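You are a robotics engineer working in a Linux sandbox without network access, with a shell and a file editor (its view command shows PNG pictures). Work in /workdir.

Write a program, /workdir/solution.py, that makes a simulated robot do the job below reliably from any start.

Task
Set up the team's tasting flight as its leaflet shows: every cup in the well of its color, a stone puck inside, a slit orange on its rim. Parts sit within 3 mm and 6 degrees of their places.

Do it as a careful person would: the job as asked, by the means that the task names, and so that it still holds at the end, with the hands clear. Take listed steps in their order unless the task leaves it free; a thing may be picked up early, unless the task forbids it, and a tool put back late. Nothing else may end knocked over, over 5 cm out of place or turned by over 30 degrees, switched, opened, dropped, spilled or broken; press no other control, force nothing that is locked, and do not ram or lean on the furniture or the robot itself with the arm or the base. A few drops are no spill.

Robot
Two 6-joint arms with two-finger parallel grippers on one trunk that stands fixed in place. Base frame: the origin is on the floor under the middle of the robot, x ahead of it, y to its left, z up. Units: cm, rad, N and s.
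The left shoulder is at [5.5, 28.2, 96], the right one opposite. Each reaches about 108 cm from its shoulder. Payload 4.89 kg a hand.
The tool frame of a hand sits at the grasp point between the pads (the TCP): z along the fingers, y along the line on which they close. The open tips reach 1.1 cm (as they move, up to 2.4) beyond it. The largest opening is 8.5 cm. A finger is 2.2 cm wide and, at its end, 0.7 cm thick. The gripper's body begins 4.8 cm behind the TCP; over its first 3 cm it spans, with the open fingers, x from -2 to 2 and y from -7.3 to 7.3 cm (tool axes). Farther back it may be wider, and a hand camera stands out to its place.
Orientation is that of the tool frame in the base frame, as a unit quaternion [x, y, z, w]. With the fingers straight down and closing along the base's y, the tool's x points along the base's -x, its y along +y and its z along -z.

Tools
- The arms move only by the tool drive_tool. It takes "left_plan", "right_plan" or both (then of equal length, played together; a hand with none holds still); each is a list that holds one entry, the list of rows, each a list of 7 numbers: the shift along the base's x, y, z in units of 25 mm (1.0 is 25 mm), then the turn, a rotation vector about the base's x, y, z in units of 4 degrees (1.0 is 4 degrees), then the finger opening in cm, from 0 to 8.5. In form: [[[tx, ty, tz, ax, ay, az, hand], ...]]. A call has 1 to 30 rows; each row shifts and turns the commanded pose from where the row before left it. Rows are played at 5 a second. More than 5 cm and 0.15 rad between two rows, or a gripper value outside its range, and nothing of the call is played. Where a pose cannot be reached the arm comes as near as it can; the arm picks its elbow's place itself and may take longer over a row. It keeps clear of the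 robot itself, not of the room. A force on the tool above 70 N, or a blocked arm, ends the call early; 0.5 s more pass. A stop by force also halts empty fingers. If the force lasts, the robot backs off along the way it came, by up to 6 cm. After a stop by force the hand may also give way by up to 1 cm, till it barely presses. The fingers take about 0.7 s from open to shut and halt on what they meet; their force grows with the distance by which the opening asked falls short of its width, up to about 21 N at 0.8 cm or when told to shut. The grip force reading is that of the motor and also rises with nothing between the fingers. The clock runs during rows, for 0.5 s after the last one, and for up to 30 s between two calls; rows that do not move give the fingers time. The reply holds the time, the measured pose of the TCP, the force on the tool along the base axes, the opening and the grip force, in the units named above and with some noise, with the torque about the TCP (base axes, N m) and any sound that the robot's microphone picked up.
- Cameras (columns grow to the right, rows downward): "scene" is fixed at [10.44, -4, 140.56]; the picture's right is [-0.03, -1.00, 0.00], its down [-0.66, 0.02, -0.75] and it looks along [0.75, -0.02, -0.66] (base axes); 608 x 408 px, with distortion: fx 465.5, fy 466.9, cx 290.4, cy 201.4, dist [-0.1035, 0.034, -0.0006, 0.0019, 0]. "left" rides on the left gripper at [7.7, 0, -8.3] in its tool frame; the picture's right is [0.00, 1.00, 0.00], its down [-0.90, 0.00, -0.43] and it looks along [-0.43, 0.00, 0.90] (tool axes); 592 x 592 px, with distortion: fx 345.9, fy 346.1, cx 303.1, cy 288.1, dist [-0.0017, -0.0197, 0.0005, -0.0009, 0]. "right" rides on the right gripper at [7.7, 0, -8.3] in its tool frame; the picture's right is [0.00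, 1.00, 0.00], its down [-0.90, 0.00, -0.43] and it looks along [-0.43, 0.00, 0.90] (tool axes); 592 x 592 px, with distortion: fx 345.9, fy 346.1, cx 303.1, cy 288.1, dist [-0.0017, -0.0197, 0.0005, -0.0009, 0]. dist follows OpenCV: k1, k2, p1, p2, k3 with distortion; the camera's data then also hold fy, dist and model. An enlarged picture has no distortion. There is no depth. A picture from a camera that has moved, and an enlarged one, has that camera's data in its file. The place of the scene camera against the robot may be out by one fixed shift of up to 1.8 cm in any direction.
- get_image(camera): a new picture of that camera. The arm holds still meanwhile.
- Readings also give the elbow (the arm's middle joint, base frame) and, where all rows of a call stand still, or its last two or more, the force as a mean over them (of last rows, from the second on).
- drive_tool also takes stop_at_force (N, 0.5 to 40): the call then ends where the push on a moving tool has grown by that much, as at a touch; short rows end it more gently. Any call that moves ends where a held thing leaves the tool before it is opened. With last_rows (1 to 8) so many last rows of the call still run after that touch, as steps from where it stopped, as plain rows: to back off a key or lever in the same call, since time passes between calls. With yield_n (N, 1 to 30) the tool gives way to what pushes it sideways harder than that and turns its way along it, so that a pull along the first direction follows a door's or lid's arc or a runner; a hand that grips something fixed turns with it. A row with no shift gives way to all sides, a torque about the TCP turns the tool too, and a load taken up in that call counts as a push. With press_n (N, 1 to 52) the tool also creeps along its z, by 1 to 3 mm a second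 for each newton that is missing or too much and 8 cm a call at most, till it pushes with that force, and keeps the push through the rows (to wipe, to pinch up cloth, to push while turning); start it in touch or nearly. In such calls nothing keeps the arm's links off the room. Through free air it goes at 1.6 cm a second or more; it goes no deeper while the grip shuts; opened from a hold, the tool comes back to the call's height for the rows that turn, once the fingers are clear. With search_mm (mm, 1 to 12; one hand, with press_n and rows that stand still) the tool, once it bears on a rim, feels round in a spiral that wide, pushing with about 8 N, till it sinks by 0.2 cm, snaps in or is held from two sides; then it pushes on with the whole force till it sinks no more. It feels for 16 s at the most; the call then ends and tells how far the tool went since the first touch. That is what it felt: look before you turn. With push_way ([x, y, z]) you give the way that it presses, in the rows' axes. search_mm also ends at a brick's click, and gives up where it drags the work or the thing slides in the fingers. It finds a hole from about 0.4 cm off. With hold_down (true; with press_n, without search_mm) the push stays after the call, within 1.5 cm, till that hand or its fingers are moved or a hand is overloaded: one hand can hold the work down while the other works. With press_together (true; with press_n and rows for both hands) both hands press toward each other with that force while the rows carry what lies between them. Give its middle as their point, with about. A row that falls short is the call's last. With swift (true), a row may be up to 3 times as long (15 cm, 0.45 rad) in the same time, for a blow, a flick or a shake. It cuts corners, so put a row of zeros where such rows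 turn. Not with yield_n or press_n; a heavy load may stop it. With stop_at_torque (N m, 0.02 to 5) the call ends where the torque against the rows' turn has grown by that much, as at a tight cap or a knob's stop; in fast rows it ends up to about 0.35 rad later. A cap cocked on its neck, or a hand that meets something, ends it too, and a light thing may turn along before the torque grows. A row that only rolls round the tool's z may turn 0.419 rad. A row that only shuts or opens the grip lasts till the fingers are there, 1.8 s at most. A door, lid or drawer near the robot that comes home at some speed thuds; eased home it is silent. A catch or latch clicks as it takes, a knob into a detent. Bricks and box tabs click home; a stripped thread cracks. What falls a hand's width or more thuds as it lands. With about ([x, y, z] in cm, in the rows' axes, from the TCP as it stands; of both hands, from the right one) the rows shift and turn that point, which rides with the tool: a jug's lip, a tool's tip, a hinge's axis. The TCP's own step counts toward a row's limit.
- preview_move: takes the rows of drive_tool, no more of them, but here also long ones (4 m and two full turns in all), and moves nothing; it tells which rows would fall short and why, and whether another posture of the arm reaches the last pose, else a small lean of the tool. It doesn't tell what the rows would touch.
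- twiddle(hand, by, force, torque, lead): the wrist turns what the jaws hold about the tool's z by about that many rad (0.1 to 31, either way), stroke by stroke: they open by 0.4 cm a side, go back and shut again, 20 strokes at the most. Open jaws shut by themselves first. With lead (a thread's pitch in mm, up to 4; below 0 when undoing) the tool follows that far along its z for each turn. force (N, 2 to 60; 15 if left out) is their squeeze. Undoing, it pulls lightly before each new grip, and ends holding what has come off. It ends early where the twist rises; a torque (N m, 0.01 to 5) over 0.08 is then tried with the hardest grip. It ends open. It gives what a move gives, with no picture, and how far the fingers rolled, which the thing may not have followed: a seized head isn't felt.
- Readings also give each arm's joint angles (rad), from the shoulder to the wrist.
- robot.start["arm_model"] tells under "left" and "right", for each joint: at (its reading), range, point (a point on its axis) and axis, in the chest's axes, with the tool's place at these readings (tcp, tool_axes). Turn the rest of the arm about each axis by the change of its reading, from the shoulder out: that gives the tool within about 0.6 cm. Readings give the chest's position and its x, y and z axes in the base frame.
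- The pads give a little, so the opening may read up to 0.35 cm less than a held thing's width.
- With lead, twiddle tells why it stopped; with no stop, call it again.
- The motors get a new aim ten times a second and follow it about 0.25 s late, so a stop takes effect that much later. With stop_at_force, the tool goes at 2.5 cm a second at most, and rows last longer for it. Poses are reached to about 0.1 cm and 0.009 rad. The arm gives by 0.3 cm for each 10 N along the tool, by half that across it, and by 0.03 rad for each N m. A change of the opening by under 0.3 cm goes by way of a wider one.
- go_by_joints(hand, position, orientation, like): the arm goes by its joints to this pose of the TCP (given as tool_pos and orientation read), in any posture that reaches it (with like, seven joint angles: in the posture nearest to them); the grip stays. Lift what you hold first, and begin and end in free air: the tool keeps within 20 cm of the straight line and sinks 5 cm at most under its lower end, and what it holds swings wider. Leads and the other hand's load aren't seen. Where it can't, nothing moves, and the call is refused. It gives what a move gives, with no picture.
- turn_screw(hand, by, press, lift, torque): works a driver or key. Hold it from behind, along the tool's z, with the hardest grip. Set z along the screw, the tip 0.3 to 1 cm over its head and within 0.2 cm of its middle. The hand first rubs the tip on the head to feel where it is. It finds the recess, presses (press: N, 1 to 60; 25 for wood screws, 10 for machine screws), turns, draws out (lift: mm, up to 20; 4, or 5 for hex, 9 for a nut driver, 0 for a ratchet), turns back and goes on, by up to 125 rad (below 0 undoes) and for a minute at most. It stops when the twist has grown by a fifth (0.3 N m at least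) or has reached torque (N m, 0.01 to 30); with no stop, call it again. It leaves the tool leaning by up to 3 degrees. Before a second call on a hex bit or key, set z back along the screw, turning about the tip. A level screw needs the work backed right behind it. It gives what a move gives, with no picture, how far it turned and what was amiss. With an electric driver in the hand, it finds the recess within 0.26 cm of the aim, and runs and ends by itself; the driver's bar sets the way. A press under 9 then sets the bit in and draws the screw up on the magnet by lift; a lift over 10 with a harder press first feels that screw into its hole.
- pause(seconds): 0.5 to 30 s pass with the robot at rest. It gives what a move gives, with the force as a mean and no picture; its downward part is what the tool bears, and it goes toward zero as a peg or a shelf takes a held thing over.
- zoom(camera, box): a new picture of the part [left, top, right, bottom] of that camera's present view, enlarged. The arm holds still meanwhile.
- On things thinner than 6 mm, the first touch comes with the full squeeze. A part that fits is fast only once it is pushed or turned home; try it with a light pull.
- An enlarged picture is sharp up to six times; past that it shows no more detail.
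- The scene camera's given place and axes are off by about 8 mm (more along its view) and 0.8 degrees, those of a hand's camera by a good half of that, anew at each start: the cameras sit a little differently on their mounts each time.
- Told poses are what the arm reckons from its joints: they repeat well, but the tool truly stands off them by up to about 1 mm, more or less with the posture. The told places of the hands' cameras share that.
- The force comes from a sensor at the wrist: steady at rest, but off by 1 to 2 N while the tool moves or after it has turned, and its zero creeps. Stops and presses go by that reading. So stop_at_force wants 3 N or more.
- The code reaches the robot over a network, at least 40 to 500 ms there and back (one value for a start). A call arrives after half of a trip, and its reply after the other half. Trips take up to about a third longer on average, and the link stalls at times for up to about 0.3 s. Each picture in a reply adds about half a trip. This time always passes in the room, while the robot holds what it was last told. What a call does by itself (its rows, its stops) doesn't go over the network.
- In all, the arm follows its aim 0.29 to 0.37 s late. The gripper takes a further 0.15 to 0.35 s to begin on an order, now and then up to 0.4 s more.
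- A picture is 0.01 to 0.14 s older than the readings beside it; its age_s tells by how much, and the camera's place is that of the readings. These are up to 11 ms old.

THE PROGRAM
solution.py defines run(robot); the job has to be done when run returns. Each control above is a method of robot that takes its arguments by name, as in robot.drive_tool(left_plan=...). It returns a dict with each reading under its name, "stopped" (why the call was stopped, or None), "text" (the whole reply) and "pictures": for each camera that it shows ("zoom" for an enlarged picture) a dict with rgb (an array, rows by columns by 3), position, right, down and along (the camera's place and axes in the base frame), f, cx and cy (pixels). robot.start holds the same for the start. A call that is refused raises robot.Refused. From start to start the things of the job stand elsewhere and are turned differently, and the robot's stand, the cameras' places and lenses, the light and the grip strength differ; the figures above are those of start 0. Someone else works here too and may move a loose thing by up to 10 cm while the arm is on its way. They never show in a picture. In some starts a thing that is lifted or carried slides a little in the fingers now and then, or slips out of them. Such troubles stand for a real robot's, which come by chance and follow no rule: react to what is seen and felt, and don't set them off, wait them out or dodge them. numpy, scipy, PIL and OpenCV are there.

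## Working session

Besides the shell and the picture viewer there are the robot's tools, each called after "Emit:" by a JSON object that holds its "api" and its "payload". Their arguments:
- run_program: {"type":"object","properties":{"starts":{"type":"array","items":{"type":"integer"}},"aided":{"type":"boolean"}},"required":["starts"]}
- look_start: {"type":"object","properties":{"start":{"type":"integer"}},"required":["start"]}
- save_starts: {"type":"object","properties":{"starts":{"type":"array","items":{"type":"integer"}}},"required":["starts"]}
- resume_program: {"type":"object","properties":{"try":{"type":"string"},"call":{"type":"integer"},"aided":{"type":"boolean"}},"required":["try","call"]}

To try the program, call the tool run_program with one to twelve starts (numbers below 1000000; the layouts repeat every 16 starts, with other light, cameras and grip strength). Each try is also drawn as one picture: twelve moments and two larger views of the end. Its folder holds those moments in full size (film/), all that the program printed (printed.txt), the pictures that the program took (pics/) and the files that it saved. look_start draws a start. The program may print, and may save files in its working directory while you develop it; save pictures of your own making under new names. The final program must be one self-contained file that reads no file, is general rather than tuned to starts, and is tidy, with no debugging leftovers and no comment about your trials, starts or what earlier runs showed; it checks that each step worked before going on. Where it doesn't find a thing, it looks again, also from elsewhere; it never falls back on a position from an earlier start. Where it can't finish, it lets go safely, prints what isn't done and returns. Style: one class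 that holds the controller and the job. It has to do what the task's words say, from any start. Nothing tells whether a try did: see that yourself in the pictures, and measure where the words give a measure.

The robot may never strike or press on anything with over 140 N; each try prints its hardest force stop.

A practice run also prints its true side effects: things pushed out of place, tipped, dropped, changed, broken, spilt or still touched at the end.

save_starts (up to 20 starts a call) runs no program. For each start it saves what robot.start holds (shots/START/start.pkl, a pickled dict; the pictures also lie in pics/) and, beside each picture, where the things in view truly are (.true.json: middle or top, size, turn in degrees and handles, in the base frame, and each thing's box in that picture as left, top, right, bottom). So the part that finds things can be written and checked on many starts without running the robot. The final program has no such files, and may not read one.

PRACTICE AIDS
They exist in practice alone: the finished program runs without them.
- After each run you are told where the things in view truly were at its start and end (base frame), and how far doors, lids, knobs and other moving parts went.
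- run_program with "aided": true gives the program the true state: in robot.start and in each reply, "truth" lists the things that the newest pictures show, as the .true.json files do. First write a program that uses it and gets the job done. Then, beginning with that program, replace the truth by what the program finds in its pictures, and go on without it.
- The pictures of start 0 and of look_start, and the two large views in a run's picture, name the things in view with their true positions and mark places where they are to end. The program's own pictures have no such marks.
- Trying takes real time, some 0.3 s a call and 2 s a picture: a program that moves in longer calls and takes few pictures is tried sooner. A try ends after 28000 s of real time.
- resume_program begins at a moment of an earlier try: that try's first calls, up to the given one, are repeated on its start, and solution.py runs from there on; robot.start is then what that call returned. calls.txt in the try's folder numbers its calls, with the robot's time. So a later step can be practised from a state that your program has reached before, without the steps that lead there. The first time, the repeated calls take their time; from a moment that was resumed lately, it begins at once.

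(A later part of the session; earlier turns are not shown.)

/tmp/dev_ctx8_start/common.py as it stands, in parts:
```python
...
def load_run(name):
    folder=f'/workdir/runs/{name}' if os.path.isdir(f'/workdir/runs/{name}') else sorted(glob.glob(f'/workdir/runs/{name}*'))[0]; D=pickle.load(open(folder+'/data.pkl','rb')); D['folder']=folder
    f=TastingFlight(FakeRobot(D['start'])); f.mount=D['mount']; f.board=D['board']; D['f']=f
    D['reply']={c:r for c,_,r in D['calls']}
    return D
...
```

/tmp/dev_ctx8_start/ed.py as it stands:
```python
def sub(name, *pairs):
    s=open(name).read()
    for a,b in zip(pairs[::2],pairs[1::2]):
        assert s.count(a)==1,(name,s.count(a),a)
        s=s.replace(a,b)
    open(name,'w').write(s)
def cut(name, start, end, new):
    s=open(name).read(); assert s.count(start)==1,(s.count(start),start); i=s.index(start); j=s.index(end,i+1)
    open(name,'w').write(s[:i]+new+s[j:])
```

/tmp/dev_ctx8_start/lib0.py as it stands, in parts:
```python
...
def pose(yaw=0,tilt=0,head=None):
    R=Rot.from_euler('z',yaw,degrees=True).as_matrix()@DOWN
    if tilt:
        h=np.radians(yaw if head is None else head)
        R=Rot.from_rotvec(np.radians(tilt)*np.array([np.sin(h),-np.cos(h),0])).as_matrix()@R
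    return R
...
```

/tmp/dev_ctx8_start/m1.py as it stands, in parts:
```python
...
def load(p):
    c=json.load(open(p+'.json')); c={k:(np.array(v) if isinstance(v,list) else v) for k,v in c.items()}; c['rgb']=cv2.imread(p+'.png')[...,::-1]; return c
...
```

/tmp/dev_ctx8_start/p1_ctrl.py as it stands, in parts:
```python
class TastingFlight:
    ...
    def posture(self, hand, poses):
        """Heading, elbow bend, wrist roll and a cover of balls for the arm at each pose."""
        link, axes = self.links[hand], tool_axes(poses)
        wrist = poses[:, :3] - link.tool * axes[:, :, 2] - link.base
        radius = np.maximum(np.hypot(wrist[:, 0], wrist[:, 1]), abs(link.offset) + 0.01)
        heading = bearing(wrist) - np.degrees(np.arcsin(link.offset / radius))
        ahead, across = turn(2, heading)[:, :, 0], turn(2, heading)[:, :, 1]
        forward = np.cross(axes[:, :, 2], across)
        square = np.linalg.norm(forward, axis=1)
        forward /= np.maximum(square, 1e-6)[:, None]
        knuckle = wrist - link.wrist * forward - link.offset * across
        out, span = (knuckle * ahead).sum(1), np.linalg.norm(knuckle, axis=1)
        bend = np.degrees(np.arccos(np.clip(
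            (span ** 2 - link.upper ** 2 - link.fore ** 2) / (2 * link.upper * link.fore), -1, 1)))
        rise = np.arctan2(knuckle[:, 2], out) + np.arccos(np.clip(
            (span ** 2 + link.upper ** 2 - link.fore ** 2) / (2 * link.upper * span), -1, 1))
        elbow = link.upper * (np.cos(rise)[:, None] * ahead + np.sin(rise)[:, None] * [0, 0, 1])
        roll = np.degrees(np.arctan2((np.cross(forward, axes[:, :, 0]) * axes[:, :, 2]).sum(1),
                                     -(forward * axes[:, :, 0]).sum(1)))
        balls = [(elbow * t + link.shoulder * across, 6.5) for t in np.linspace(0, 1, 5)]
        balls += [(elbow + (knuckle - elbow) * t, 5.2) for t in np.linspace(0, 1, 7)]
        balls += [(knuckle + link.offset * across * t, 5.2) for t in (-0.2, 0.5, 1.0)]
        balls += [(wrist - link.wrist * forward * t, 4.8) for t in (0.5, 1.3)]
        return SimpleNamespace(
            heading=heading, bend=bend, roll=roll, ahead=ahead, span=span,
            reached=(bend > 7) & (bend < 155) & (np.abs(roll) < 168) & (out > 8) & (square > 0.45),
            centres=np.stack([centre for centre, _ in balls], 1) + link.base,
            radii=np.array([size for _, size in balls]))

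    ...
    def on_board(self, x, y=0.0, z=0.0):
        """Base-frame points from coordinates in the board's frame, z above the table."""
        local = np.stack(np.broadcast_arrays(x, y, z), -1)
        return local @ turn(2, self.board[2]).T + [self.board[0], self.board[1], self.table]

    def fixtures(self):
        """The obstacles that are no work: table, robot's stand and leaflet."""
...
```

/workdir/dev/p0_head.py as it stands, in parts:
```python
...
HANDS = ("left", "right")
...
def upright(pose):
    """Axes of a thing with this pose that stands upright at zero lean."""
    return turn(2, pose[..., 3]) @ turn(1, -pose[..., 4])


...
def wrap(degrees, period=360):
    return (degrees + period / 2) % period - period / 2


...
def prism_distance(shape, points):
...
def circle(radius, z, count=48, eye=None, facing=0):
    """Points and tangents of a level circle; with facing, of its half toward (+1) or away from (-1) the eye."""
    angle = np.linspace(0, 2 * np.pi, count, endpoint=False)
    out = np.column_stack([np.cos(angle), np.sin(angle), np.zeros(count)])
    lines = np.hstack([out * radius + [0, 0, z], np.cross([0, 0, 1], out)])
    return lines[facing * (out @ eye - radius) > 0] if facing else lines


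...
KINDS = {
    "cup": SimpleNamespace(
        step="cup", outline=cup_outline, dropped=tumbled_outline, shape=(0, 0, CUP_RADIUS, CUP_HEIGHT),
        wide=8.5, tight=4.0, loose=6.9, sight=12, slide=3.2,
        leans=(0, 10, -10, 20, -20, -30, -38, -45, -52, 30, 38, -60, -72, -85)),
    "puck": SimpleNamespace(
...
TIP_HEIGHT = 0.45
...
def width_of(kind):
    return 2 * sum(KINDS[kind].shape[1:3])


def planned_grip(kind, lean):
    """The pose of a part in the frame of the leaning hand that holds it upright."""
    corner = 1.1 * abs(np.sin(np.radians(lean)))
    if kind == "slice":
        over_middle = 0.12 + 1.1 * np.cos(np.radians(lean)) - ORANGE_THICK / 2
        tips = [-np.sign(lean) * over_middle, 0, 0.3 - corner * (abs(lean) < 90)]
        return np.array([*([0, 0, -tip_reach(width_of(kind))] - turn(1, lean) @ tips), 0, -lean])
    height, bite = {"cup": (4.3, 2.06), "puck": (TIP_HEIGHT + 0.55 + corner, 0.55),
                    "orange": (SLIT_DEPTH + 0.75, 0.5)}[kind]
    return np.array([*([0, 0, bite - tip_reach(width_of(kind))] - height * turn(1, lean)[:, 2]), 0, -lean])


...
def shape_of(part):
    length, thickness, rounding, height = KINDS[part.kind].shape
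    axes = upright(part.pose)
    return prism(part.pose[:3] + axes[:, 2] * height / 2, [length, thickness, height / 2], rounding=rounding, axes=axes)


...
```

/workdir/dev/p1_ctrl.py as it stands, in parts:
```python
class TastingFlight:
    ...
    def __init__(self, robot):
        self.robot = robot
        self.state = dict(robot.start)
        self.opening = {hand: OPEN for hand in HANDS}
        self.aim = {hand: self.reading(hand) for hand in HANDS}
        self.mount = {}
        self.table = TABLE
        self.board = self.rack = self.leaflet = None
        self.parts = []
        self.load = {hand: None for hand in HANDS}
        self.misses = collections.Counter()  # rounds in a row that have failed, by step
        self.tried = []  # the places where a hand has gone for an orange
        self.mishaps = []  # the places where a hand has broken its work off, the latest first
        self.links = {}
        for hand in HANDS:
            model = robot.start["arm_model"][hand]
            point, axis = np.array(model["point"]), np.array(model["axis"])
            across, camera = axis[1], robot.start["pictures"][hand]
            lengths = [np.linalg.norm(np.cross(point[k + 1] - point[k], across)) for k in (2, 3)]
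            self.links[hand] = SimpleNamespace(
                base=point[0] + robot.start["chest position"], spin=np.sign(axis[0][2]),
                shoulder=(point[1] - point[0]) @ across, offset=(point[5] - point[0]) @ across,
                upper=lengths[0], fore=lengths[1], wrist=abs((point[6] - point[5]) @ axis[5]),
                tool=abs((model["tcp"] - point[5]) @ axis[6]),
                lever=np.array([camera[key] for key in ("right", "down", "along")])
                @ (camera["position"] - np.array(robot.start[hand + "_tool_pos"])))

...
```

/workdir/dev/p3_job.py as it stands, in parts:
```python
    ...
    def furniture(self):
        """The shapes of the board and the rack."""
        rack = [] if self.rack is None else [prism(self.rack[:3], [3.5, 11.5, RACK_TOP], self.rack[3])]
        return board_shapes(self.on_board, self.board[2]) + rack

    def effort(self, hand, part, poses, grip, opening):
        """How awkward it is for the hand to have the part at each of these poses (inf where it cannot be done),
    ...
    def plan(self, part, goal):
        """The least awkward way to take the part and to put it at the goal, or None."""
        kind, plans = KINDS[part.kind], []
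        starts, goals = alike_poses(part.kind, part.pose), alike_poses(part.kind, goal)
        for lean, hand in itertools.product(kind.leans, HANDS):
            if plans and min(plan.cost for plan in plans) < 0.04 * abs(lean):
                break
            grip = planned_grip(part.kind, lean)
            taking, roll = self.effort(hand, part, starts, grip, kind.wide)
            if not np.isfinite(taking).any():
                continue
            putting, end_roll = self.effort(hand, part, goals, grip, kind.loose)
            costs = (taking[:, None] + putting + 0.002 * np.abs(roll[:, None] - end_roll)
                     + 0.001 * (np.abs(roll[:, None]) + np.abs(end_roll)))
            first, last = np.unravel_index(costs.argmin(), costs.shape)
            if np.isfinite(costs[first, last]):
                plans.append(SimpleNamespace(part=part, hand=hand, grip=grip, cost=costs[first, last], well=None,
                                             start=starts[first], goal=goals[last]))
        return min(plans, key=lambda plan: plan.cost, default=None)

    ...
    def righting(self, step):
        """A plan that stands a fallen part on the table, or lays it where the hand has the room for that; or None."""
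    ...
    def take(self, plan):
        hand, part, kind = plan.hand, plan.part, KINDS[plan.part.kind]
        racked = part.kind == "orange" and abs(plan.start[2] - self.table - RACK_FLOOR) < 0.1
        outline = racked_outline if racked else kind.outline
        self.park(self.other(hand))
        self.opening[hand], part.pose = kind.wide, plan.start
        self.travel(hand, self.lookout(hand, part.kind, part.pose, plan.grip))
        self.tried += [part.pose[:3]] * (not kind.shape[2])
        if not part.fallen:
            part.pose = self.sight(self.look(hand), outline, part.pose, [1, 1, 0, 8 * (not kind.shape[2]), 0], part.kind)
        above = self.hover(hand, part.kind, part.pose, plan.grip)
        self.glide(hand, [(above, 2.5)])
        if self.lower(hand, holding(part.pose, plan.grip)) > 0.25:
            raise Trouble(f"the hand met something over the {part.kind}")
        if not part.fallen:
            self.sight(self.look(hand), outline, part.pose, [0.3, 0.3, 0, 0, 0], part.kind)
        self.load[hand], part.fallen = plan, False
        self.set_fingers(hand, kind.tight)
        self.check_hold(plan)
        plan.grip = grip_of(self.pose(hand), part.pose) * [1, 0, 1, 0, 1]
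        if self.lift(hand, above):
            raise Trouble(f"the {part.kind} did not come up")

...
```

Emit:
{"api": "run_program", "payload": {"starts": [148,149,150,159], "aided": true}}

```text
start 148: the program ran to its end; ended at 2003 s after 519 calls; force stops 0; side effects: none; picture: runs/031_start148/film.png
truly, at the start (base frame, cm): red tasting cup middle [83.7, -4.3, 76.8], turned 13.0 degrees; chilling stone puck middle [48.5, 17.4, 74.8], turned -43.0 degrees; orange half-wheel middle [70.5, -32.2, 75.9], turned 52.0 degrees; yellow tasting cup middle [36.9, 0.5, 76.8], turned -56.0 degrees; chilling stone puck middle [61.6, 19.7, 74.8], turned -30.0 degrees; orange half-wheel middle [74.0, -34.9, 75.9], turned 52.0 degrees; green tasting cup middle [95.5, -16.4, 76.8], turned -106.0 degrees; chilling stone puck middle [62.9, -18.7, 74.8], turned 148.0 degrees; orange half-wheel middle [77.5, -37.6, 75.9], turned 52.0 degrees; pink tasting cup middle [50.9, -15.3, 76.8], turned -127.0 degrees; chilling stone puck middle [56.6, -20.5, 74.8], turned -61.0 degrees; orange half-wheel middle [80.9, -40.3, 75.9], turned 52.0 degrees; blue tasting cup middle [74.7, 7.8, 76.8], turned 17.0 degrees; chilling stone puck middle [67.1, -24.0, 74.8], turned 29.0 degrees; orange half-wheel middle [84.4, -43.1, 75.9], turned 52.0 degrees; garnish rest middle [77.5, -37.6, 74.6], turned -38.0 degrees
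truly, at the end (base frame, cm): red tasting cup middle [58.8, -2.3, 77.7], turned -75.0 degrees; chilling stone puck middle [48.5, 17.4, 74.8], turned -43.0 degrees; orange half-wheel middle [70.5, -32.2, 75.9], turned 52.0 degrees; yellow tasting cup middle [64.7, -8.2, 77.7], turned -107.0 degrees; chilling stone puck middle [61.6, 19.7, 74.8], turned -30.0 degrees; orange half-wheel middle [74.0, -34.9, 75.9], turned 52.0 degrees; green tasting cup middle [70.6, -14.1, 77.7], turned -117.0 degrees; chilling stone puck middle [62.9, -18.7, 74.8], turned 148.0 degrees; orange half-wheel middle [77.5, -37.6, 75.9], turned 52.0 degrees; pink tasting cup middle [76.7, -20.1, 77.7], turned -139.0 degrees; chilling stone puck middle [56.6, -20.5, 74.8], turned -61.0 degrees; orange half-wheel middle [80.9, -40.3, 75.9], turned 52.0 degrees; blue tasting cup middle [82.6, -26.0, 77.7], turned -13.0 degrees; chilling stone puck middle [67.1, -24.0, 74.8], turned 29.0 degrees; orange half-wheel middle [84.4, -43.1, 75.9], turned 52.0 degrees
tipped; looking again
tipped; looking again
tipped; looking again
tipped; looking again
a fallen cup had to be drawn clear; looking again
The tasting flight is set up.
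calls 519 time 2002.5

start 149: the program ran to its end; ended at 2117 s after 730 calls; force stops 0; side effects: none; picture: runs/031_start149/film.png
truly, at the start (base frame, cm): red tasting cup middle [80.6, 2.0, 76.8], turned -26.0 degrees; chilling stone puck middle [45.5, 5.6, 74.8], turned -66.0 degrees; orange half-wheel middle [77.6, -30.7, 75.9], turned 50.0 degrees; yellow tasting cup middle [48.5, 0.0, 76.8], turned -46.0 degrees; chilling stone puck middle [49.3, -9.4, 74.8], turned -131.0 degrees; orange half-wheel middle [81.0, -33.5, 75.9], turned 50.0 degrees; green tasting cup middle [91.7, -6.4, 76.8], turned -130.0 degrees; chilling stone puck middle [60.1, -22.4, 74.8], turned 57.0 degrees; orange half-wheel middle [84.4, -36.4, 75.9], turned 50.0 degrees; pink tasting cup middle [66.3, 21.5, 76.8], turned 128.0 degrees; chilling stone puck middle [72.6, -21.6, 74.8], turned 101.0 degrees; orange half-wheel middle [87.7, -39.2, 75.9], turned 50.0 degrees; blue tasting cup middle [58.6, -11.7, 76.8], turned -165.0 degrees; chilling stone puck middle [68.5, -17.2, 74.8], turned -84.0 degrees; orange half-wheel middle [91.1, -42.0, 75.9], turned 50.0 degrees; hockey stick serving board middle [77.7, -9.7, 74.9], turned -45.0 degrees
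truly, at the end (base frame, cm): red tasting cup middle [62.3, 1.3, 77.7], turned 20.0 degrees; chilling stone puck middle [45.5, 5.6, 74.8], turned -66.0 degrees; orange half-wheel middle [77.6, -30.7, 75.9], turned 50.0 degrees; yellow tasting cup middle [68.2, -4.7, 77.7], turned -104.0 degrees; chilling stone puck middle [49.3, -9.4, 74.8], turned -131.0 degrees; orange half-wheel middle [81.0, -33.5, 75.9], turned 50.0 degrees; green tasting cup middle [74.3, -10.6, 77.7], turned -155.0 degrees; chilling stone puck middle [60.1, -22.4, 74.8], turned 57.0 degrees; orange half-wheel middle [84.4, -36.4, 75.9], turned 50.0 degrees; pink tasting cup middle [80.2, -16.6, 77.7], turned 98.0 degrees; chilling stone puck middle [72.6, -21.6, 74.8], turned 101.0 degrees; orange half-wheel middle [87.7, -39.2, 75.9], turned 50.0 degrees; blue tasting cup middle [86.1, -22.5, 77.7], turned 142.0 degrees; chilling stone puck middle [68.5, -17.2, 74.8], turned -84.0 degrees; orange half-wheel middle [91.1, -42.0, 75.9], turned 50.0 degrees
tipped; looking again
tipped; looking again
tipped; looking again
tipped; looking again
a fallen cup had to be drawn clear; looking again
a fallen cup had to be drawn clear; looking again
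a fallen cup had to be drawn clear; looking again
a fallen cup had to be drawn clear; looking again
a fallen cup had to be drawn clear; looking again
a fallen cup had to be drawn clear; looking again
The tasting flight is set up.
calls 730 time 2117.0

start 150: the program ran to its end; ended at 1624 s after 448 calls; force stops 0; side effects: none; picture: runs/031_start150/film.png
truly, at the start (base frame, cm): red tasting cup middle [85.0, -6.5, 76.8], turned -23.0 degrees; chilling stone puck middle [53.8, -13.5, 74.8], turned -162.0 degrees; orange half-wheel middle [75.1, -33.3, 75.9], turned 45.0 degrees; yellow tasting cup middle [39.6, 8.8, 76.8], turned 6.0 degrees; chilling stone puck middle [47.0, -3.0, 74.8], turned 178.0 degrees; orange half-wheel middle [78.2, -36.5, 75.9], turned 45.0 degrees; green tasting cup middle [92.7, -12.9, 76.8], turned -32.0 degrees; chilling stone puck middle [71.4, 9.6, 74.8], turned 60.0 degrees; orange half-wheel middle [81.3, -39.6, 75.9], turned 45.0 degrees; pink tasting cup middle [80.1, 3.3, 76.8], turned -78.0 degrees; chilling stone puck middle [72.0, -40.5, 74.8], turned 177.0 degrees; orange half-wheel middle [84.4, -42.7, 75.9], turned 45.0 degrees; blue tasting cup middle [66.9, -27.1, 76.8], turned -47.0 degrees; chilling stone puck middle [51.9, -7.6, 74.8], turned -130.0 degrees; orange half-wheel middle [87.5, -45.9, 75.9], turned 45.0 degrees; garnish rest middle [81.3, -39.6, 74.6], turned -45.0 degrees
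truly, at the end (base frame, cm): red tasting cup middle [58.8, -2.2, 77.7], turned -12.0 degrees; chilling stone puck middle [53.8, -13.5, 74.8], turned -162.0 degrees; orange half-wheel middle [75.1, -33.3, 75.9], turned 45.0 degrees; yellow tasting cup middle [64.8, -8.2, 77.7], turned -23.0 degrees; chilling stone puck middle [47.0, -3.0, 74.8], turned 178.0 degrees; orange half-wheel middle [78.2, -36.5, 75.9], turned 45.0 degrees; green tasting cup middle [70.8, -14.2, 77.7], turned -100.0 degrees; chilling stone puck middle [71.4, 9.6, 74.8], turned 60.0 degrees; orange half-wheel middle [81.3, -39.6, 75.9], turned 45.0 degrees; pink tasting cup middle [76.7, -20.1, 77.7], turned -107.0 degrees; chilling stone puck middle [72.0, -40.5, 74.8], turned 177.0 degrees; orange half-wheel middle [84.4, -42.7, 75.9], turned 45.0 degrees; blue tasting cup middle [82.6, -26.0, 77.7], turned -47.0 degrees; chilling stone puck middle [51.9, -7.6, 74.8], turned -130.0 degrees; orange half-wheel middle [87.5, -45.9, 75.9], turned 45.0 degrees
tipped; looking again
row 1 steps farther than a row can; nothing moved; looking again
tipped; looking again
the cup is not where it should be; looking again
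The tasting flight is set up.
calls 447 time 1623.7

start 159: the program ran to its end; ended at 3632 s after 1106 calls; force stops 0; side effects: none; picture: runs/031_start159/film.png
truly, at the start (base frame, cm): red tasting cup middle [75.6, 60.9, 76.8], turned -17.0 degrees; chilling stone puck middle [55.5, 31.8, 74.8], turned 29.0 degrees; orange half-wheel middle [79.9, 33.9, 75.9], turned 81.0 degrees; yellow tasting cup middle [28.8, 31.8, 76.8], turned -30.0 degrees; chilling stone puck middle [42.5, 36.2, 74.8], turned -123.0 degrees; orange half-wheel middle [84.3, 33.2, 75.9], turned 81.0 degrees; green tasting cup middle [87.8, 61.3, 76.8], turned 9.0 degrees; chilling stone puck middle [69.4, 30.4, 74.8], turned 29.0 degrees; orange half-wheel middle [88.6, 32.5, 75.9], turned 81.0 degrees; pink tasting cup middle [51.5, 60.5, 76.8], turned 8.0 degrees; chilling stone puck middle [43.1, 30.3, 74.8], turned -58.0 degrees; orange half-wheel middle [93.0, 31.8, 75.9], turned 81.0 degrees; blue tasting cup middle [65.3, 61.8, 76.8], turned 46.0 degrees; chilling stone puck middle [63.5, 34.4, 74.8], turned 15.0 degrees; orange half-wheel middle [97.3, 31.1, 75.9], turned 81.0 degrees; tasting flight leaflet middle [63.1, 78.7, 87.3], turned -3.0 degrees
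truly, at the end (base frame, cm): red tasting cup middle [48.1, 44.9, 77.7], turned -121.0 degrees; chilling stone puck middle [55.5, 31.8, 74.8], turned 29.0 degrees; orange half-wheel middle [79.9, 33.9, 75.9], turned 81.0 degrees; yellow tasting cup middle [56.5, 45.0, 77.7], turned -105.0 degrees; chilling stone puck middle [41.5, 36.3, 74.8], turned -131.0 degrees; orange half-wheel middle [84.3, 33.2, 75.9], turned 81.0 degrees; green tasting cup middle [65.0, 45.0, 77.7], turned -29.0 degrees; chilling stone puck middle [69.4, 30.4, 74.8], turned 29.0 degrees; orange half-wheel middle [88.6, 32.5, 75.9], turned 81.0 degrees; pink tasting cup middle [73.4, 45.0, 77.7], turned -12.0 degrees; chilling stone puck middle [42.9, 30.2, 74.8], turned -54.0 degrees; orange half-wheel middle [93.0, 31.8, 75.9], turned 81.0 degrees; blue tasting cup middle [81.8, 44.9, 77.7], turned -81.0 degrees; chilling stone puck middle [63.5, 34.4, 74.8], turned 15.0 degrees; orange half-wheel middle [97.3, 31.1, 75.9], turned 81.0 degrees; hockey stick serving board middle [66.8, 48.1, 74.9], turned 0.0 degrees
tipped; looking again
tipped; looking again
tipped; looking again
the cup did not go into its well; looking again
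tipped; looking again
a fallen cup had to be drawn clear; looking again
a fallen cup had to be drawn clear; looking again
a fallen cup had to be drawn clear; looking again
a fallen cup had to be drawn clear; looking again
a fallen cup had to be drawn clear; looking again
the cup did not go into its well; looking again
a fallen cup had to be drawn clear; looking again
a fallen cup had to be drawn clear; looking again
a fallen cup had to be drawn clear; looking again
a fallen cup had to be drawn clear; looking again
The tasting flight is set up.
calls 1106 time 3632.2
```

```bash
cd /workdir; for s in 148 149 150; do echo == $s; grep "^take\|TROUBLE\|ODD .\|shove\|SLIDE\|push\|  left\|TIPPED" runs/031_start$s/trace.txt | cut -c1-150 | sed 's/  */ /g'; done
```

```text
== 148
take cup call 24 t50 right lean -45 cost 1.9 [ 95.43 -16.42 74. 260. -0. ] -> [ 87.94 -15.81 77.4 12.49 78. ]
TIPPED call 37
 TROUBLE tipped
ODD b[11.98 7.21 2.6 ] y-75.0 t90
take cup call 75 t180 right lean -60 cost 2.1 [ 36.92 0.52 74. 330. 0. ] -> [ 70.1 2.05 77.4 143.76 78. ]
 SLIDE [-0.2 0.15 -0. 0. -3.95]
TIPPED call 88
 TROUBLE tipped
ODD b[-7.17 11.64 2.6 ] y54.0 t90; b[12. 7.18 2.6 ] y-75.0 t90
take cup call 186 t777 left lean -30 cost 1.7 [ 50.9 -15.29 74. 250. -0. ] -> [ 61.6 7.75 77.4 295.57 78. ]
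TIPPED call 200
 TROUBLE tipped
ODD b[-7.18 11.66 2.6 ] y54.0 t90; b[11.99 7.21 2.6 ] y-75.0 t90; b[-26.41 11.08 2.6 ] y-156.0 t90
take cup call 267 t1141 right lean -45 cost 2.1 [ 60.96 9.92 76.6 292.58 90. ] -> [ 76.66 -20.06 74.9 230. -0. ]
 left 0.70
 push [-1.3 0. 4.8]
 left 0.12
take cup call 284 t1220 right lean -38 cost 1.8 [ 83.72 -4.34 74. 290. 0. ] -> [ 64. 8.18 77.4 324.17 78. ]
TIPPED call 297
 TROUBLE tipped
ODD b[-24.04 8.69 2.6 ] y55.0 t90; b[-7.21 11.66 2.6 ] y54.0 t90; b[11.95 7.21 2.6 ] y-75.0 t90
take cup call 366 t1547 left lean -60 cost 2.0 [ 62.13 7.54 76.6 326.41 90. ] -> [ 58.87 -2.27 74.9 240. -0. ]
 left 0.37
 push [-4.1 -1.2 5.5]
 SLIDE [ 0. 0. -0.5 0. -0. ]
 left -0.11
take cup call 385 t1630 right lean -52 cost 2.4 [ 71.77 0.85 76.6 143.67 90. ] -> [ 64.81 -8.21 74.9 280. 0. ]
 SLIDE [-0.04 0.22 -0.23 0. -4.08]
 left 0.02
take cup call 401 t1685 right lean -0 cost 0.1 [74.69 7.83 74. 0. 0. ] -> [ 82.63 -26.03 74.9 330. 0. ]
 left 0.02
 shove cup [ 86.98 -16.7 76.6 16.17 90. ] [3.86 1.04 0. ]
 TROUBLE a fallen cup had to be drawn clear
ODD b[14.08 10.5 2.6 ] y-75.0 t90
take cup call 469 t1848 right lean -85 cost 2.4 [ 90.78 -15.94 76.6 15.47 90. ] -> [ 55.16 -12.72 75.1 279.94 24.62]
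take cup call 481 t1916 right lean -0 cost 0.0 [ 55.16 -12.63 74. 20. 0. ] -> [ 70.72 -14.15 74.9 10. 0. ]
 left 0.03
== 149
take cup call 27 t52 right lean 38 cost 2.7 [91.68 -6.42 74. 0. 0. ] -> [ 68.69 7.68 77.4 306.83 -78. ]
TIPPED call 41
 TROUBLE tipped
ODD b[-12.65 8.56 2.6 ] y-140.0 t90
take cup call 80 t161 right lean 20 cost 3.8 [ 48.48 -0. 74. 180. -0. ] -> [ 67.77 8.66 77.4 538.38 -78. ]
 SLIDE [ 0. -0. -0.23 0. -0. ]
TIPPED call 94
 TROUBLE tipped
ODD b[-22.27 7.42 2.6 ] y-97.0 t90; b[-12.66 8.56 2.6 ] y-140.0 t90
take cup call 140 t350 right lean -45 cost 1.8 [ 58.6 -11.65 74. 130. -0. ] -> [ 83.53 -4.32 77.4 111.17 78. ]
TIPPED call 154
 TROUBLE tipped
ODD b[-22.26 7.43 2.6 ] y-97.0 t90; b[-12.64 8.57 2.6 ] y-140.0 t90; b[ 6.87 10.57 2.6 ] y-159.0 t90
take cup call 206 t581 right lean -60 cost 2.8 [ 85.61 -5.41 76.6 111.8 90. ] -> [ 86.13 -22.5 74.9 110. -0. ]
 SLIDE [ 0. -0. -0.22 0. -0. ]
 left 0.37
 push [-2.9 -2.9 0.6]
 left -0.14
take cup call 225 t658 right lean 20 cost 1.8 [80.57 2.06 74. 40. 0. ] -> [ 53.23 -2.27 77.4 491.37 -78. ]
TIPPED call 238
 TROUBLE tipped
ODD b[-25.69 -8.48 2.6 ] y39.0 t90; b[-22.24 7.43 2.6 ] y-97.0 t90; b[-12.62 8.57 2.6 ] y-140.0 t90
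take cup call 315 t1010 left lean -60 cost 3.1 [ 51.83 -0.48 76.62 308.96 88.23] -> [ 62.38 1.3 74.9 250. -0. ]
 SLIDE [ 0. 0. -0.36 0. -0. ]
 left -0.16
take cup call 329 t1078 right lean -0 cost 0.2 [ 66.28 21.48 74. 310. 0. ] -> [ 80.19 -16.53 74.9 280. 0. ]
 left -0.01
 shove cup [ 66.51 10.03 76.6 352.03 90. ] [-3.46 2. 0. ]
 TROUBLE a fallen cup had to be drawn clear
ODD b[-26.12 6.42 2.6 ] y-97.0 t90; b[-12.62 8.6 2.6 ] y-140.0 t90
 shove cup [ 69.7 6.5 76.6 129.84 90. ] [-2.83 2.83 0. ]
 TROUBLE a fallen cup had to be drawn clear
ODD b[-26.12 6.4 2.6 ] y-97.0 t90; b[-16.29 8.73 2.6 ] y-140.0 t90
 shove cup [ 67.19 9.24 76.6 129.69 90. ] [-1.04 3.86 0. ]
 TROUBLE a fallen cup had to be drawn clear
ODD b[-26.12 6.39 2.6 ] y-97.0 t90; b[-19.62 10.63 2.6 ] y-141.0 t90
take cup call 512 t1549 right lean 30 cost 3.9 [ 66.21 12.85 76.6 310.08 -90. ] -> [ 74.26 -10.59 74.9 340. 0. ]
 left 0.09
 shove cup [ 63.13 12.1 76.6 352.34 90. ] [-2.83 2.83 0. ]
 TROUBLE a fallen cup had to be drawn clear
ODD b[-28.85 5.76 2.6 ] y93.0 t90
 shove cup [60.78 14.01 76.6 2.34 90. ] [-8.66 5. 0. ]
 TROUBLE a fallen cup had to be drawn clear
ODD b[-35.11 3.39 2.6 ] y112.0 t90
 shove cup [54.38 17.6 76.6 21.64 90. ] [-6.76 -1.81 0. ]
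 TROUBLE a fallen cup had to be drawn clear
ODD b[-38.43 -2.73 2.6 ] y111.0 t90
take cup call 692 t2005 left lean -45 cost 4.5 [47.71 15.66 76.6 20.62 90. ] -> [ 68.3 -4.66 74.9 120. -0. ]
 left 0.03
== 150
take cup call 26 t45 right lean -52 cost 1.8 [ 92.75 -12.91 74. 270. -0. ] -> [ 89.78 -20.52 77.4 311.41 78. ]
TIPPED call 39
 TROUBLE tipped
ODD b[13.69 10.56 2.6 ] y40.0 t90
take cup call 77 t146 right lean -60 cost 4.4 [ 66.86 -27.13 74. 120. -0. ] -> [ 88.46 -20.59 77.4 104.64 78. ]
 TROUBLE row 1 steps farther than a row can; nothing moved
ODD b[13.71 10.56 2.6 ] y40.0 t90
take cup call 125 t296 right lean -0 cost 0.0 [ 66.88 -27.14 74. 0. 0. ] -> [ 82.61 -26.05 74.9 0. 0. ]
 left -0.00
take cup call 141 t361 left lean -60 cost 2.6 [ 39.6 8.77 74. 270. -0. ] -> [ 79.37 -10.07 77.4 300.69 78. ]
TIPPED call 155
 TROUBLE tipped
ODD b[-1.13 10.83 2.6 ] y28.0 t90; b[13.72 10.55 2.6 ] y40.0 t90
take cup call 254 t875 right lean -30 cost 1.7 [ 80.14 3.24 74. 290. 0. ] -> [ 70.76 -1.44 77.4 310.79 78. ]
 TROUBLE the cup is not where it should be
ODD b[-1.11 10.83 2.6 ] y28.0 t90; b[13.74 10.54 2.6 ] y40.0 t90
take cup call 360 t1403 right lean -0 cost 0.2 [ 77.05 9.19 74. 300. 0. ] -> [ 76.67 -20.08 74.9 280. 0. ]
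 left 0.02
take cup call 376 t1469 left lean -60 cost 2.0 [ 78.92 -8.18 76.6 296.56 90. ] -> [ 64.79 -8.2 74.9 230. -0. ]
 SLIDE [ 0. 0. -0.29 0. -0. ]
 left 0.53
 push [-3.1 -0.7 7.6]
 left -0.09
take cup call 394 t1513 right lean -0 cost 0.1 [ 85.02 -6.47 74. 310. 0. ] -> [ 58.85 -2.27 74.9 320. 0. ]
 left 0.00
take cup call 411 t1553 right lean 38 cost 4.6 [ 89.69 -18.48 76.6 489.38 -90. ] -> [ 70.73 -14.14 74.9 350. 0. ]
 left 0.18
```

```bash
cd /workdir; for s in 159; do echo == $s; grep "^take\|TROUBLE\|ODD .\|shove\|SLIDE\|push\|  left\|TIPPED" runs/031_start$s/trace.txt | cut -c1-150 | sed 's/  */ /g'; done
```

```text
== 159
take cup call 24 t41 left lean 20 cost 3.8 [ 28.86 31.85 74. 100. -0. ] -> [ 48.11 36.01 77.4 368.43 -78. ]
 SLIDE [-0.22 -0.03 -0. 0. -0. ]
TIPPED call 38
 TROUBLE tipped
ODD b[-12.21 -7.8 2.6 ] y-81.0 t90
take cup call 73 t158 left lean -52 cost 1.8 [ 65.32 61.84 74. 250. -0. ] -> [ 62.16 53. 77.4 258.21 78. ]
TIPPED call 87
 TROUBLE tipped
ODD b[-12.2 -7.8 2.6] y-81.0 t90; b[-1.9 13.2 2.6] y-11.0 t90
take cup call 129 t352 left lean -52 cost 2.2 [ 87.81 61.28 74. 280. 0. ] -> [ 82.71 59. 77.4 124.47 78. ]
TIPPED call 143
 TROUBLE tipped
ODD b[-12.21 -7.82 2.6 ] y-81.0 t90; b[20.59 10.19 2.6 ] y-141.0 t90; b[-1.91 13.19 2.6 ] y-11.0 t90
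take cup call 191 t594 left lean -60 cost 2.5 [ 84.04 57.37 76.6 129.45 90. ] -> [ 65.11 45.01 74.9 150. -0. ]
 SLIDE [ 0. -0. -0.49 0. -4.53]
 left 0.68
 push [ 1.2 -5.4 0.2]
 left 0.70
 push [ 0.7 -5.4 0.7]
 left 0.65
 push [-0.3 -3.1 1.8]
 left 0.81
 push [ 2.2 -5.2 3.4]
 left 0.79
 push [ 2.7 -4.5 1.8]
 left 0.80
 push [ 2.2 -5.3 2.6]
 TROUBLE the cup did not go into its well
ODD b[-12.21 -7.8 2.6 ] y-81.0 t90; b[-1.9 13.19 2.6 ] y-11.0 t90
take cup call 293 t972 left lean -0 cost 0.0 [83.22 55.08 74. 20. 0. ] -> [65.11 45.01 74.9 20. 0. ]
 left -0.01
take cup call 309 t1040 left lean -30 cost 3.4 [ 75.61 60.9 74. 180. -0. ] -> [ 70. 36.01 77.4 143.7 78. ]
TIPPED call 322
 TROUBLE tipped
ODD b[ 8.08 -12.1 2.6 ] y-123.0 t90; b[-12.22 -7.82 2.6 ] y-81.0 t90; b[-1.94 13.19 2.6 ] y-11.0 t90
take cup call 391 t1386 left lean -0 cost 0.0 [51.57 60.54 74. 40. 0. ] -> [73.53 45. 74.9 20. 0. ]
 left 0.00
take cup call 407 t1452 left lean -85 cost 2.0 [ 62.65 55.6 76.6 258.83 90. ] -> [ 59.14 55.01 75.1 144.94 24.62]
take cup call 420 t1499 left lean -0 cost 0.0 [58.98 55.15 74. 30. 0. ] -> [81.93 44.99 74.9 10. 0. ]
 left 0.02
 shove cup [ 71.01 34.5 76.6 146.88 90. ] [-2.83 2.83 0. ]
 TROUBLE a fallen cup had to be drawn clear
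ODD b[ 5.6 -9.47 2.6 ] y-124.0 t90; b[-12.21 -7.83 2.6 ] y-81.0 t90
 shove cup [ 50.3 36.84 76.6 188.75 90. ] [-3.46 -2. 0. ]
 TROUBLE a fallen cup had to be drawn clear
ODD b[ 5.59 -9.47 2.6 ] y-124.0 t90; b[-15.51 -10.14 2.6 ] y-81.0 t90
 shove cup [ 46.93 34.54 76.6 188.2 90. ] [3.46 2. 0. ]
 TROUBLE a fallen cup had to be drawn clear
ODD b[ 5.58 -9.46 2.6 ] y-124.0 t90; b[-12.23 -8.1 2.6 ] y-81.0 t90
 shove cup [ 50.23 36.48 76.6 189.3 90. ] [-3.46 -2. 0. ]
 TROUBLE a fallen cup had to be drawn clear
ODD b[ 5.59 -9.45 2.6 ] y-124.0 t90; b[-15.41 -10.03 2.6 ] y-81.0 t90
 shove cup [ 47.08 34.56 76.6 188.98 90. ] [-3.86 -1.04 0. ]
 TROUBLE a fallen cup had to be drawn clear
ODD b[ 5.59 -9.42 2.6 ] y-124.0 t90; b[-19. -10.94 2.6 ] y-80.0 t90
take cup call 750 t2654 left lean 38 cost 4.3 [ 43.47 33.67 76.6 369.06 -90. ] -> [56.76 44.99 74.9 20. 0. ]
 left 0.69
 push [-3.8 2.7 3. ]
 SLIDE [ 0.47 0.17 -0.44 0. 0. ]
 left 0.58
 push [1.2 2.8 9.6]
 SLIDE [-0. -0. 0. 0. 3.09]
 left 0.51
 push [-3.5 2.7 8.3]
 SLIDE [-0.41 -0.15 0. 0. -3.73]
 left 0.33
 push [-2.3 -2. 8.2]
 SLIDE [0.42 0.15 0. 0. 0. ]
 left 0.62
 push [4. 4. 8.1]
 left 0.67
 push [-3.1 2.8 8.9]
 TROUBLE the cup did not go into its well
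 SLIDE [-0.33 -0.27 0. 0. 0. ]
ODD b[ 5.62 -9.46 2.6 ] y-124.0 t90
take cup call 846 t2949 left lean -0 cost 0.0 [53.09 54.89 74. 30. 0. ] -> [56.7 44.99 74.9 20. 0. ]
 left 0.57
 push [ 1.2 -3.2 3.8]
 left 0.03
 shove cup [ 68.49 37.13 76.6 145.55 90. ] [-3.46 2. 0. ]
 TROUBLE a fallen cup had to be drawn clear
ODD b[ 2.42 -7.94 2.6 ] y-130.0 t90
 shove cup [ 65.41 38.84 76.6 140.06 90. ] [ 3.86 -1.04 0. ]
 TROUBLE a fallen cup had to be drawn clear
ODD b[ 6.44 -8.53 2.6 ] y-131.0 t90
 shove cup [ 69.48 38.29 76.6 138.36 90. ] [-3.86 1.04 0. ]
 TROUBLE a fallen cup had to be drawn clear
ODD b[ 2.71 -7.94 2.6 ] y-141.0 t90
 shove cup [ 66.08 39.12 76.6 130.94 90. ] [ 3.86 -1.04 0. ]
 TROUBLE a fallen cup had to be drawn clear
ODD b[ 5.15 -9.42 2.6 ] y-146.0 t90
take cup call 1069 t3523 left lean -52 cost 6.0 [ 68.7 37.82 76.6 124.53 90. ] -> [ 48.29 45.01 74.9 140. -0. ]
 SLIDE [ 0. -0. -0.3 0. 0. ]
 left -0.17
```

```bash
cd /workdir; grep -h "^FELL cup" runs/028_*/trace.txt | sed 's/  */ /g' | cut -c1-160; grep -h "^ODD ." runs/029_start13[2-5]/trace.txt | sort | uniq -c | cut -c1-150| head; grep -B8 "row 1 steps" runs/031_start150/trace.txt | cut -c1-200; grep -n -A3 -B3 -i "refus" runs/031_start150/calls.txt | cut -c1-300 | head -20
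```

```text
FELL cup from b[5.38 3.28 0. ] b[10.82 7.01 2.8 ] t0
FELL cup from b[ 1.94 13.96 0. ] b[ 3.6 18.17 2.8 ] t0
FELL cup from b[-5.16 0.96 0. ] b[-8.13 5.71 3.7 ] t35
FELL cup from b[10.29 2.68 0. ] b[ 5.16 12.52 2.6 ] t90
FELL cup from b[20.05 -0.29 0. ] b[17.97 -0.7 4.1 ] t75
FELL cup from b[ 5.29 -2.49 0. ] b[20.18 9.59 2.6 ] t90
FELL cup from b[ 7.14 13.12 0. ] b[11.91 8.51 2.8 ] t0
FELL cup from b[ 5.54 10.26 0. ] b[ 2.14 13.86 2.8 ] t0
FELL cup from b[6.14 3.06 0. ] b[-0.32 6.85 2.8 ] t0
FELL cup from b[-13.61 10.57 0. ] b[-17.67 15.09 2.8 ] t0
FELL cup from b[-23.99 -7.76 0. ] b[-28.99 -11.22 2.8 ] t0
FELL cup from b[20.08 0.47 0. ] b[15.51 10.18 2.6 ] t90
FELL cup from b[ 2.38 10.88 0. ] b[ 9.41 19.18 2.8 ] t0; b[16.51 10.18 2.6 ] t90
FELL cup from b[10.76 6.39 0. ] b[ 4.31 10.98 2.6 ] t90
FELL cup from b[-5.17 10.72 0. ] b[-10.59 14.78 2.8 ] t0
FELL cup from b[-0.43 -0.61 0. ] b[4.3 6.74 3.5 ] t23
FELL cup from b[-8.16 6.5 0. ] b[-3.26 6.96 3.1 ] t77
FELL cup from b[-8.6 6.12 0. ] b[-9.41 9.01 2.8 ] t0
FELL cup from b[-3.11 13.94 0. ] 
FELL cup from b[10.77 -2.38 0. ] b[6.28 1.09 4.6 ] t0
      1 ODD b[-18.62 -10.46   2.6 ] y-46.0 t90
      1 ODD b[-18.64 -10.41   2.6 ] y-46.0 t90
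      2 ODD b[22.76 27.64  2.6 ] y24.0 t90
      1 ODD b[22.77 27.62  2.6 ] y24.0 t90
      1 ODD b[22.77 27.64  2.6 ] y24.0 t90
      1 ODD b[22.78 27.62  2.6 ] y24.0 t90
      1 ODD b[22.8  27.61  2.6 ] y24.0 t90
      1 ODD b[22.82 27.6   2.6 ] y24.0 t90
      1 ODD b[22.84 27.59  2.6 ] y24.0 t90
  fit 73 tumbled [ 89.25 -18.95  76.77 303.7   92.81] d[-0.07  0.66 -0.43 -0.05  2.81] 0.52/1.00
  fit 73 tumbled [ 90.27 -14.49  76.6   35.    90.  ] d[0.1  0.28 0.   1.25 0.  ] 0.27/1.00
  fit 73 tumbled [ 90.51 -14.64  76.04  37.47  60.62] d[  0.21   0.02  -0.56   3.72 -29.38] 0.30/1.00
  fallen [ 86.94 -17.37  74.  ] [(0.77, 'cup', array([ 89.7 , -18.47,  76.6 , 310.86,  90.  ])), (0.63, 'cup', array([ 86.11, -14.3 ,  76.6 , 130.86,  90.  ])), (0.5, 'cup', array([ 89.25, -18.95,  76
survey done call 77 board [ 70.75 -14.16 -45.09] c c c c p p p p p o o o o o c
ODD b[13.69 10.56  2.6 ] y40.0 t90
take cup call 77 t146 right lean -60 cost 4.4 [ 66.86 -27.13  74.   120.    -0.  ] -> [ 88.46 -20.59  77.4  104.64  78.  ]
  fit 79 cup [ 66.95 -27.17  74.   120.     0.  ] d[-0.08 -0.05  0.    0.    0.  ] 0.90/1.00
  TROUBLE row 1 steps farther than a row can; nothing moved
```

```bash
cd /workdir; sed -n 76,86p runs/031_start150/calls.txt | cut -c1-260; cd dev; python3 - <<'E'
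from common import *
D=load_run('031_start150'); f=D['f']
for c,ctl,r in D['calls']:
    if 77<=c<=83:
        f.state.update(r); print(c,ctl,r.get('stopped'),f.pose('right'),r.get('right_joint angles'), r['text'][-200:] if ctl=='drive_tool' and c>79 else '')
E
```

```text
76 145.8 s drive_tool
77 146.0 s get_image
78 178.8 s drive_tool
79 178.9 s get_image
80 180.2 s drive_tool
81 181.0 s drive_tool
82 186.1 s drive_tool
83 186.2 s get_image
84 189.9 s drive_tool
85 190.0 s get_image
86 192.2 s drive_tool
77 get_image None [ 54.21 -37.02 103.59   0.     0.  ] None 
78 drive_tool None [ 59.31 -13.89  89.68 120.3  -60.04] [0.609, 0.602, 0.0, 1.761, 2.222, 2.613, -1.41] 
79 get_image None [ 59.31 -13.89  89.68 120.3  -60.04] None 
80 drive_tool None [ 62.3  -19.09  89.66 120.24 -59.87] [0.511, 0.604, 0.0, 1.817, 2.449, 2.616, -1.604]  by 0.5 cm and 0.0 rad)
right joints allow a turn about the tool's z of: [2.094, 0.0]
chest position: [0.03, -0.02, 95.98]
chest axes: [[1.0, 0.0, -0.0001], [0.0, 1.0, 0.0001], [0.0001, -0.0001, 1.0]]
81 drive_tool None [ 62.27 -19.08  89.54 120.22 -60.01] [0.511, 0.606, 0.0, 1.819, 2.45, 2.618, -1.604] 's body; short by 0.5 cm and 0.0 rad)
right joints allow a turn about the tool's z of: [2.094, 0.0]
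chest position: [0.02, -0.01, 95.98]
chest axes: [[1.0, 0.0, 0.0], [0.0, 1.0, 0.0], [0.0, 0.0, 1.0]]
82 drive_tool None [ 46.07 -48.05 112.1  -25.07   0.19] [-0.483, -0.26, 0.0, 1.852, 1.595, 1.574, -0.047] ght_elbow: [-3.41, -36.29, 137.11]
right joints allow a turn about the tool's z of: [2.967, -2.967]
chest position: [0.02, -0.01, 95.98]
chest axes: [[1.0, 0.0, 0.0], [0.0, 1.0, 0.0], [0.0, 0.0, 1.0]]
83 get_image None [ 46.07 -48.05 112.1  -25.07   0.19] None 
```

```bash
cd /workdir/dev; python3 - <<'E'
from common import *
import collections,re
D=load_run('031_start150'); f=D['f']
for c,ctl,r in D['calls']:
    if c in(80,): print([l for l in r['text'].split('\n') if 'short' in l])
C=collections.Counter(); J=[]
for folder in sorted(glob.glob('/workdir/runs/03[01]_*')+glob.glob('/workdir/runs/02[29]_*')):
    if not os.path.exists(folder+'/data.pkl'): continue
    D=pickle.load(open(folder+'/data.pkl','rb'))
    for c,ctl,r in D['calls']:
        for l in r.get('text','').split('\n'):
            if 'short by' in l:
                h='left' if 'left' in l else 'right'
                C[re.sub(r'[\d.]+','#',l)[:150]]+=1; J.append((folder[-3:],c,l[-40:],np.array(r[h+'_joint angles'])[4:6].tolist()))
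for k,v in C.most_common(8): print(v,k)
print(J[:20])
print(D['start']['arm_model']['left']['range'])
E
```

```text
["right hand out of reach, approached as far as the arm can: row 3 (row 3: the arm would meet the robot's body; short by 0.5 cm and 0.0 rad)"]
2 right hand out of reach, approached as far as the arm can: row # (row #: the arm would meet the robot's body; short by # cm and # rad)
[('150', 80, "bot's body; short by 0.5 cm and 0.0 rad)", [2.449, 2.616]), ('150', 81, "bot's body; short by 0.5 cm and 0.0 rad)", [2.45, 2.618])]
[[-2.96706, 2.96706], [-1.65806, 1.95477], [0.0, 0.0], [0.03491, 2.86234], [-1.15192, 4.76475], [-2.96706, 2.96706], [-3.05433, 3.05433]]
```

```bash
cd /workdir/dev; python3 - <<'E'
from common import *
M=[]
for folder in sorted(glob.glob('/workdir/runs/030_*')+glob.glob('/workdir/runs/022_*')+glob.glob('/workdir/runs/031_*')):
    D=pickle.load(open(folder+'/data.pkl','rb'))
    J=np.array([r[h+'_joint angles'] for c,_,r in D['calls'] for h in HANDS if h+'_joint angles' in r])
    M.append((folder[-12:],round(float(J[:,5].min()),2),round(float(J[:,5].max()),2)))
print(M)
E
cat > t84.py <<'E'
from common import *
from multiprocessing import Pool
def work(n):
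    rng=np.random.default_rng(n); D=load_run(f'030_start{138+n%10}'); f=D['f']; out=[]
    keys=[k for k in sorted(D['snap']) if k]
    snaps=[pickle.loads(D['snap'][k]) for k in keys]
    snaps=[s for s in snaps if any(p.kind=='cup' and p.well is None for p in s['parts'])][:5]
    f.state.update(D['start'])
    while len(out)<3:
        s=pickle.loads(pickle.dumps(snaps[rng.integers(len(snaps))])); f.__dict__.update(s)
        cup=[p for p in f.parts if p.kind=='cup' and p.well is None][0]
        b=(rng.uniform(-24,24),rng.choice([-1,1,1,1])*rng.uniform(6.3,12)); yaw=rng.uniform(0,360)
        pose=np.array([*f.on_board(*b,2.6),yaw,90]); pose[:3]-=upright(pose)[:,2]*2.8
        shapes=[shape_of(p) for p in f.parts if p is not cup]+f.furniture()+f.fixtures()[1:]
        pts=np.vstack([circle(2.6,z,24)[:,:3] for z in (0,1.4,2.8,4.2,5.6)])@upright(pose).T+pose[:3]
        if min(prism_distance(x,pts).min() for x in shapes)<0: continue
        cup.pose,cup.fallen=pose,True
        p=f.righting('cup')
        out.append((n,np.round(b,1).tolist(),round(wrap(yaw-f.board[2])),p and (p.hand,round(-p.grip[4]),round(float(p.cost),1))))
    return out
if __name__=='__main__':
    R=sum(Pool(2).map(work,range(20),1),[])
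    print(sum(bool(r[3]) for r in R),'of',len(R)); print([r[:3] for r in R if not r[3]]); print(collections.Counter(r[3][1] for r in R if r[3]))
E
time python3 t84.py
```

```text
[('022_start100', 1.41, 1.83), ('022_start101', 1.41, 1.81), ('022_start102', 1.4, 1.83), ('022_start103', 0.94, 1.82), ('022_start104', 1.39, 1.81), ('022_start105', 1.41, 1.83), ('022_start106', 1.33, 1.71), ('022_start107', 1.41, 1.82), ('022_start108', 1.1, 1.8), ('022_start109', 1.41, 1.81), ('022_start110', 1.22, 1.79), ('022_start111', 1.14, 1.65), ('030_start138', 1.44, 1.71), ('030_start139', 1.4, 1.82), ('030_start140', 1.1, 1.8), ('030_start141', 1.4, 1.81), ('030_start142', 1.22, 1.8), ('030_start143', 1.14, 1.65), ('030_start144', 1.41, 1.82), ('030_start145', 0.81, 1.77), ('030_start146', 1.41, 1.83), ('030_start147', 1.32, 1.77), ('031_start148', 0.56, 2.56), ('031_start149', 0.66, 2.62), ('031_start150', 0.66, 2.62), ('031_start159', 0.52, 2.49)]
29 of 60
[(0, [2.0, 8.0], -118), (1, [21.6, 7.1], 27), (1, [-3.7, 11.0], -168), (2, [11.0, 7.4], 65), (3, [-18.5, 8.5], -129), (3, [4.2, 10.5], 29), (4, [13.9, 11.9], 178), (4, [20.6, 7.3], -96), (6, [-7.5, 8.4], 180), (6, [-18.1, 6.6], -9), (7, [19.1, 10.7], 126), (7, [-1.5, 8.0], 145), (8, [-5.2, 8.8], 179), (8, [-16.8, 8.4], 148), (9, [-10.2, 9.7], -35), (9, [19.9, 11.2], 16), (9, [9.9, 8.0], -48), (11, [5.9, 8.4], -131), (11, [-10.8, 7.1], -31), (12, [21.4, 7.4], 110), (12, [20.5, 7.8], 113), (13, [-18.4, 10.9], -136), (14, [2.3, 10.6], -57), (14, [11.3, 8.6], -132), (15, [15.2, 8.3], 16), (15, [-12.9, 9.3], -20), (16, [-3.3, 6.8], 170), (16, [-16.1, 8.6], 145), (19, [20.4, 7.9], 67), (19, [10.5, 10.8], -121), (19, [20.0, 11.6], -158)]
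Counter({-85: 15, -72: 6, -45: 5, -60: 3})
real	1m58.552s
user	3m46.473s
sys	0m0.148s
```

```bash
cd /workdir/dev; python3 - <<'E'
from ed import *
sub('p0_head.py',
'30, 38, -60, -72, -85)),','30, 38, -60, -72, 72, -85, -95)),',
'''    height, bite = {"cup": (4.3, 2.06), "puck": (TIP_HEIGHT + 0.55 + corner, 0.55),''',
'''    height, bite = {"cup": (4.3, 2.06 if abs(lean) < 70 else 0.65), "puck": (TIP_HEIGHT + 0.55 + corner, 0.55),''',
'''def planned_grip(kind, lean):''','''def opening_round(part):
    """How far the fingers open to go round the part; one that has fallen often lies in a tight spot."""
    wide = KINDS[part.kind].wide
    return min(wide, width_of(part.kind) + 1.3) if part.fallen else wide


def planned_grip(kind, lean):''')
sub('p3_job.py','self.effort(hand, part, starts, grip, kind.wide)','self.effort(hand, part, starts, grip, opening_round(part))',
'self.opening[hand], part.pose = kind.wide, plan.start','self.opening[hand], part.pose = opening_round(part), plan.start')
sub('p1_ctrl.py','(square > 0.45)','(square > 0.58)')
E
time python3 t84.py
```

```text
41 of 60
[(0, [2.0, 8.0], -118), (1, [-3.7, 11.0], -168), (3, [-18.5, 8.5], -129), (4, [13.9, 11.9], 178), (4, [20.6, 7.3], -96), (6, [-7.5, 8.4], 180), (7, [19.1, 10.7], 126), (8, [-5.2, 8.8], 179), (9, [-10.2, 9.7], -35), (9, [19.9, 11.2], 16), (9, [9.9, 8.0], -48), (12, [20.5, 7.8], 113), (13, [-18.4, 10.9], -136), (14, [2.3, 10.6], -57), (14, [11.3, 8.6], -132), (15, [-12.9, 9.3], -20), (16, [-3.3, 6.8], 170), (19, [10.5, 10.8], -121), (19, [20.0, 11.6], -158)]
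Counter({-72: 12, 72: 12, -85: 8, -60: 5, -45: 4})
real	1m51.009s
user	3m34.209s
sys	0m0.144s
```

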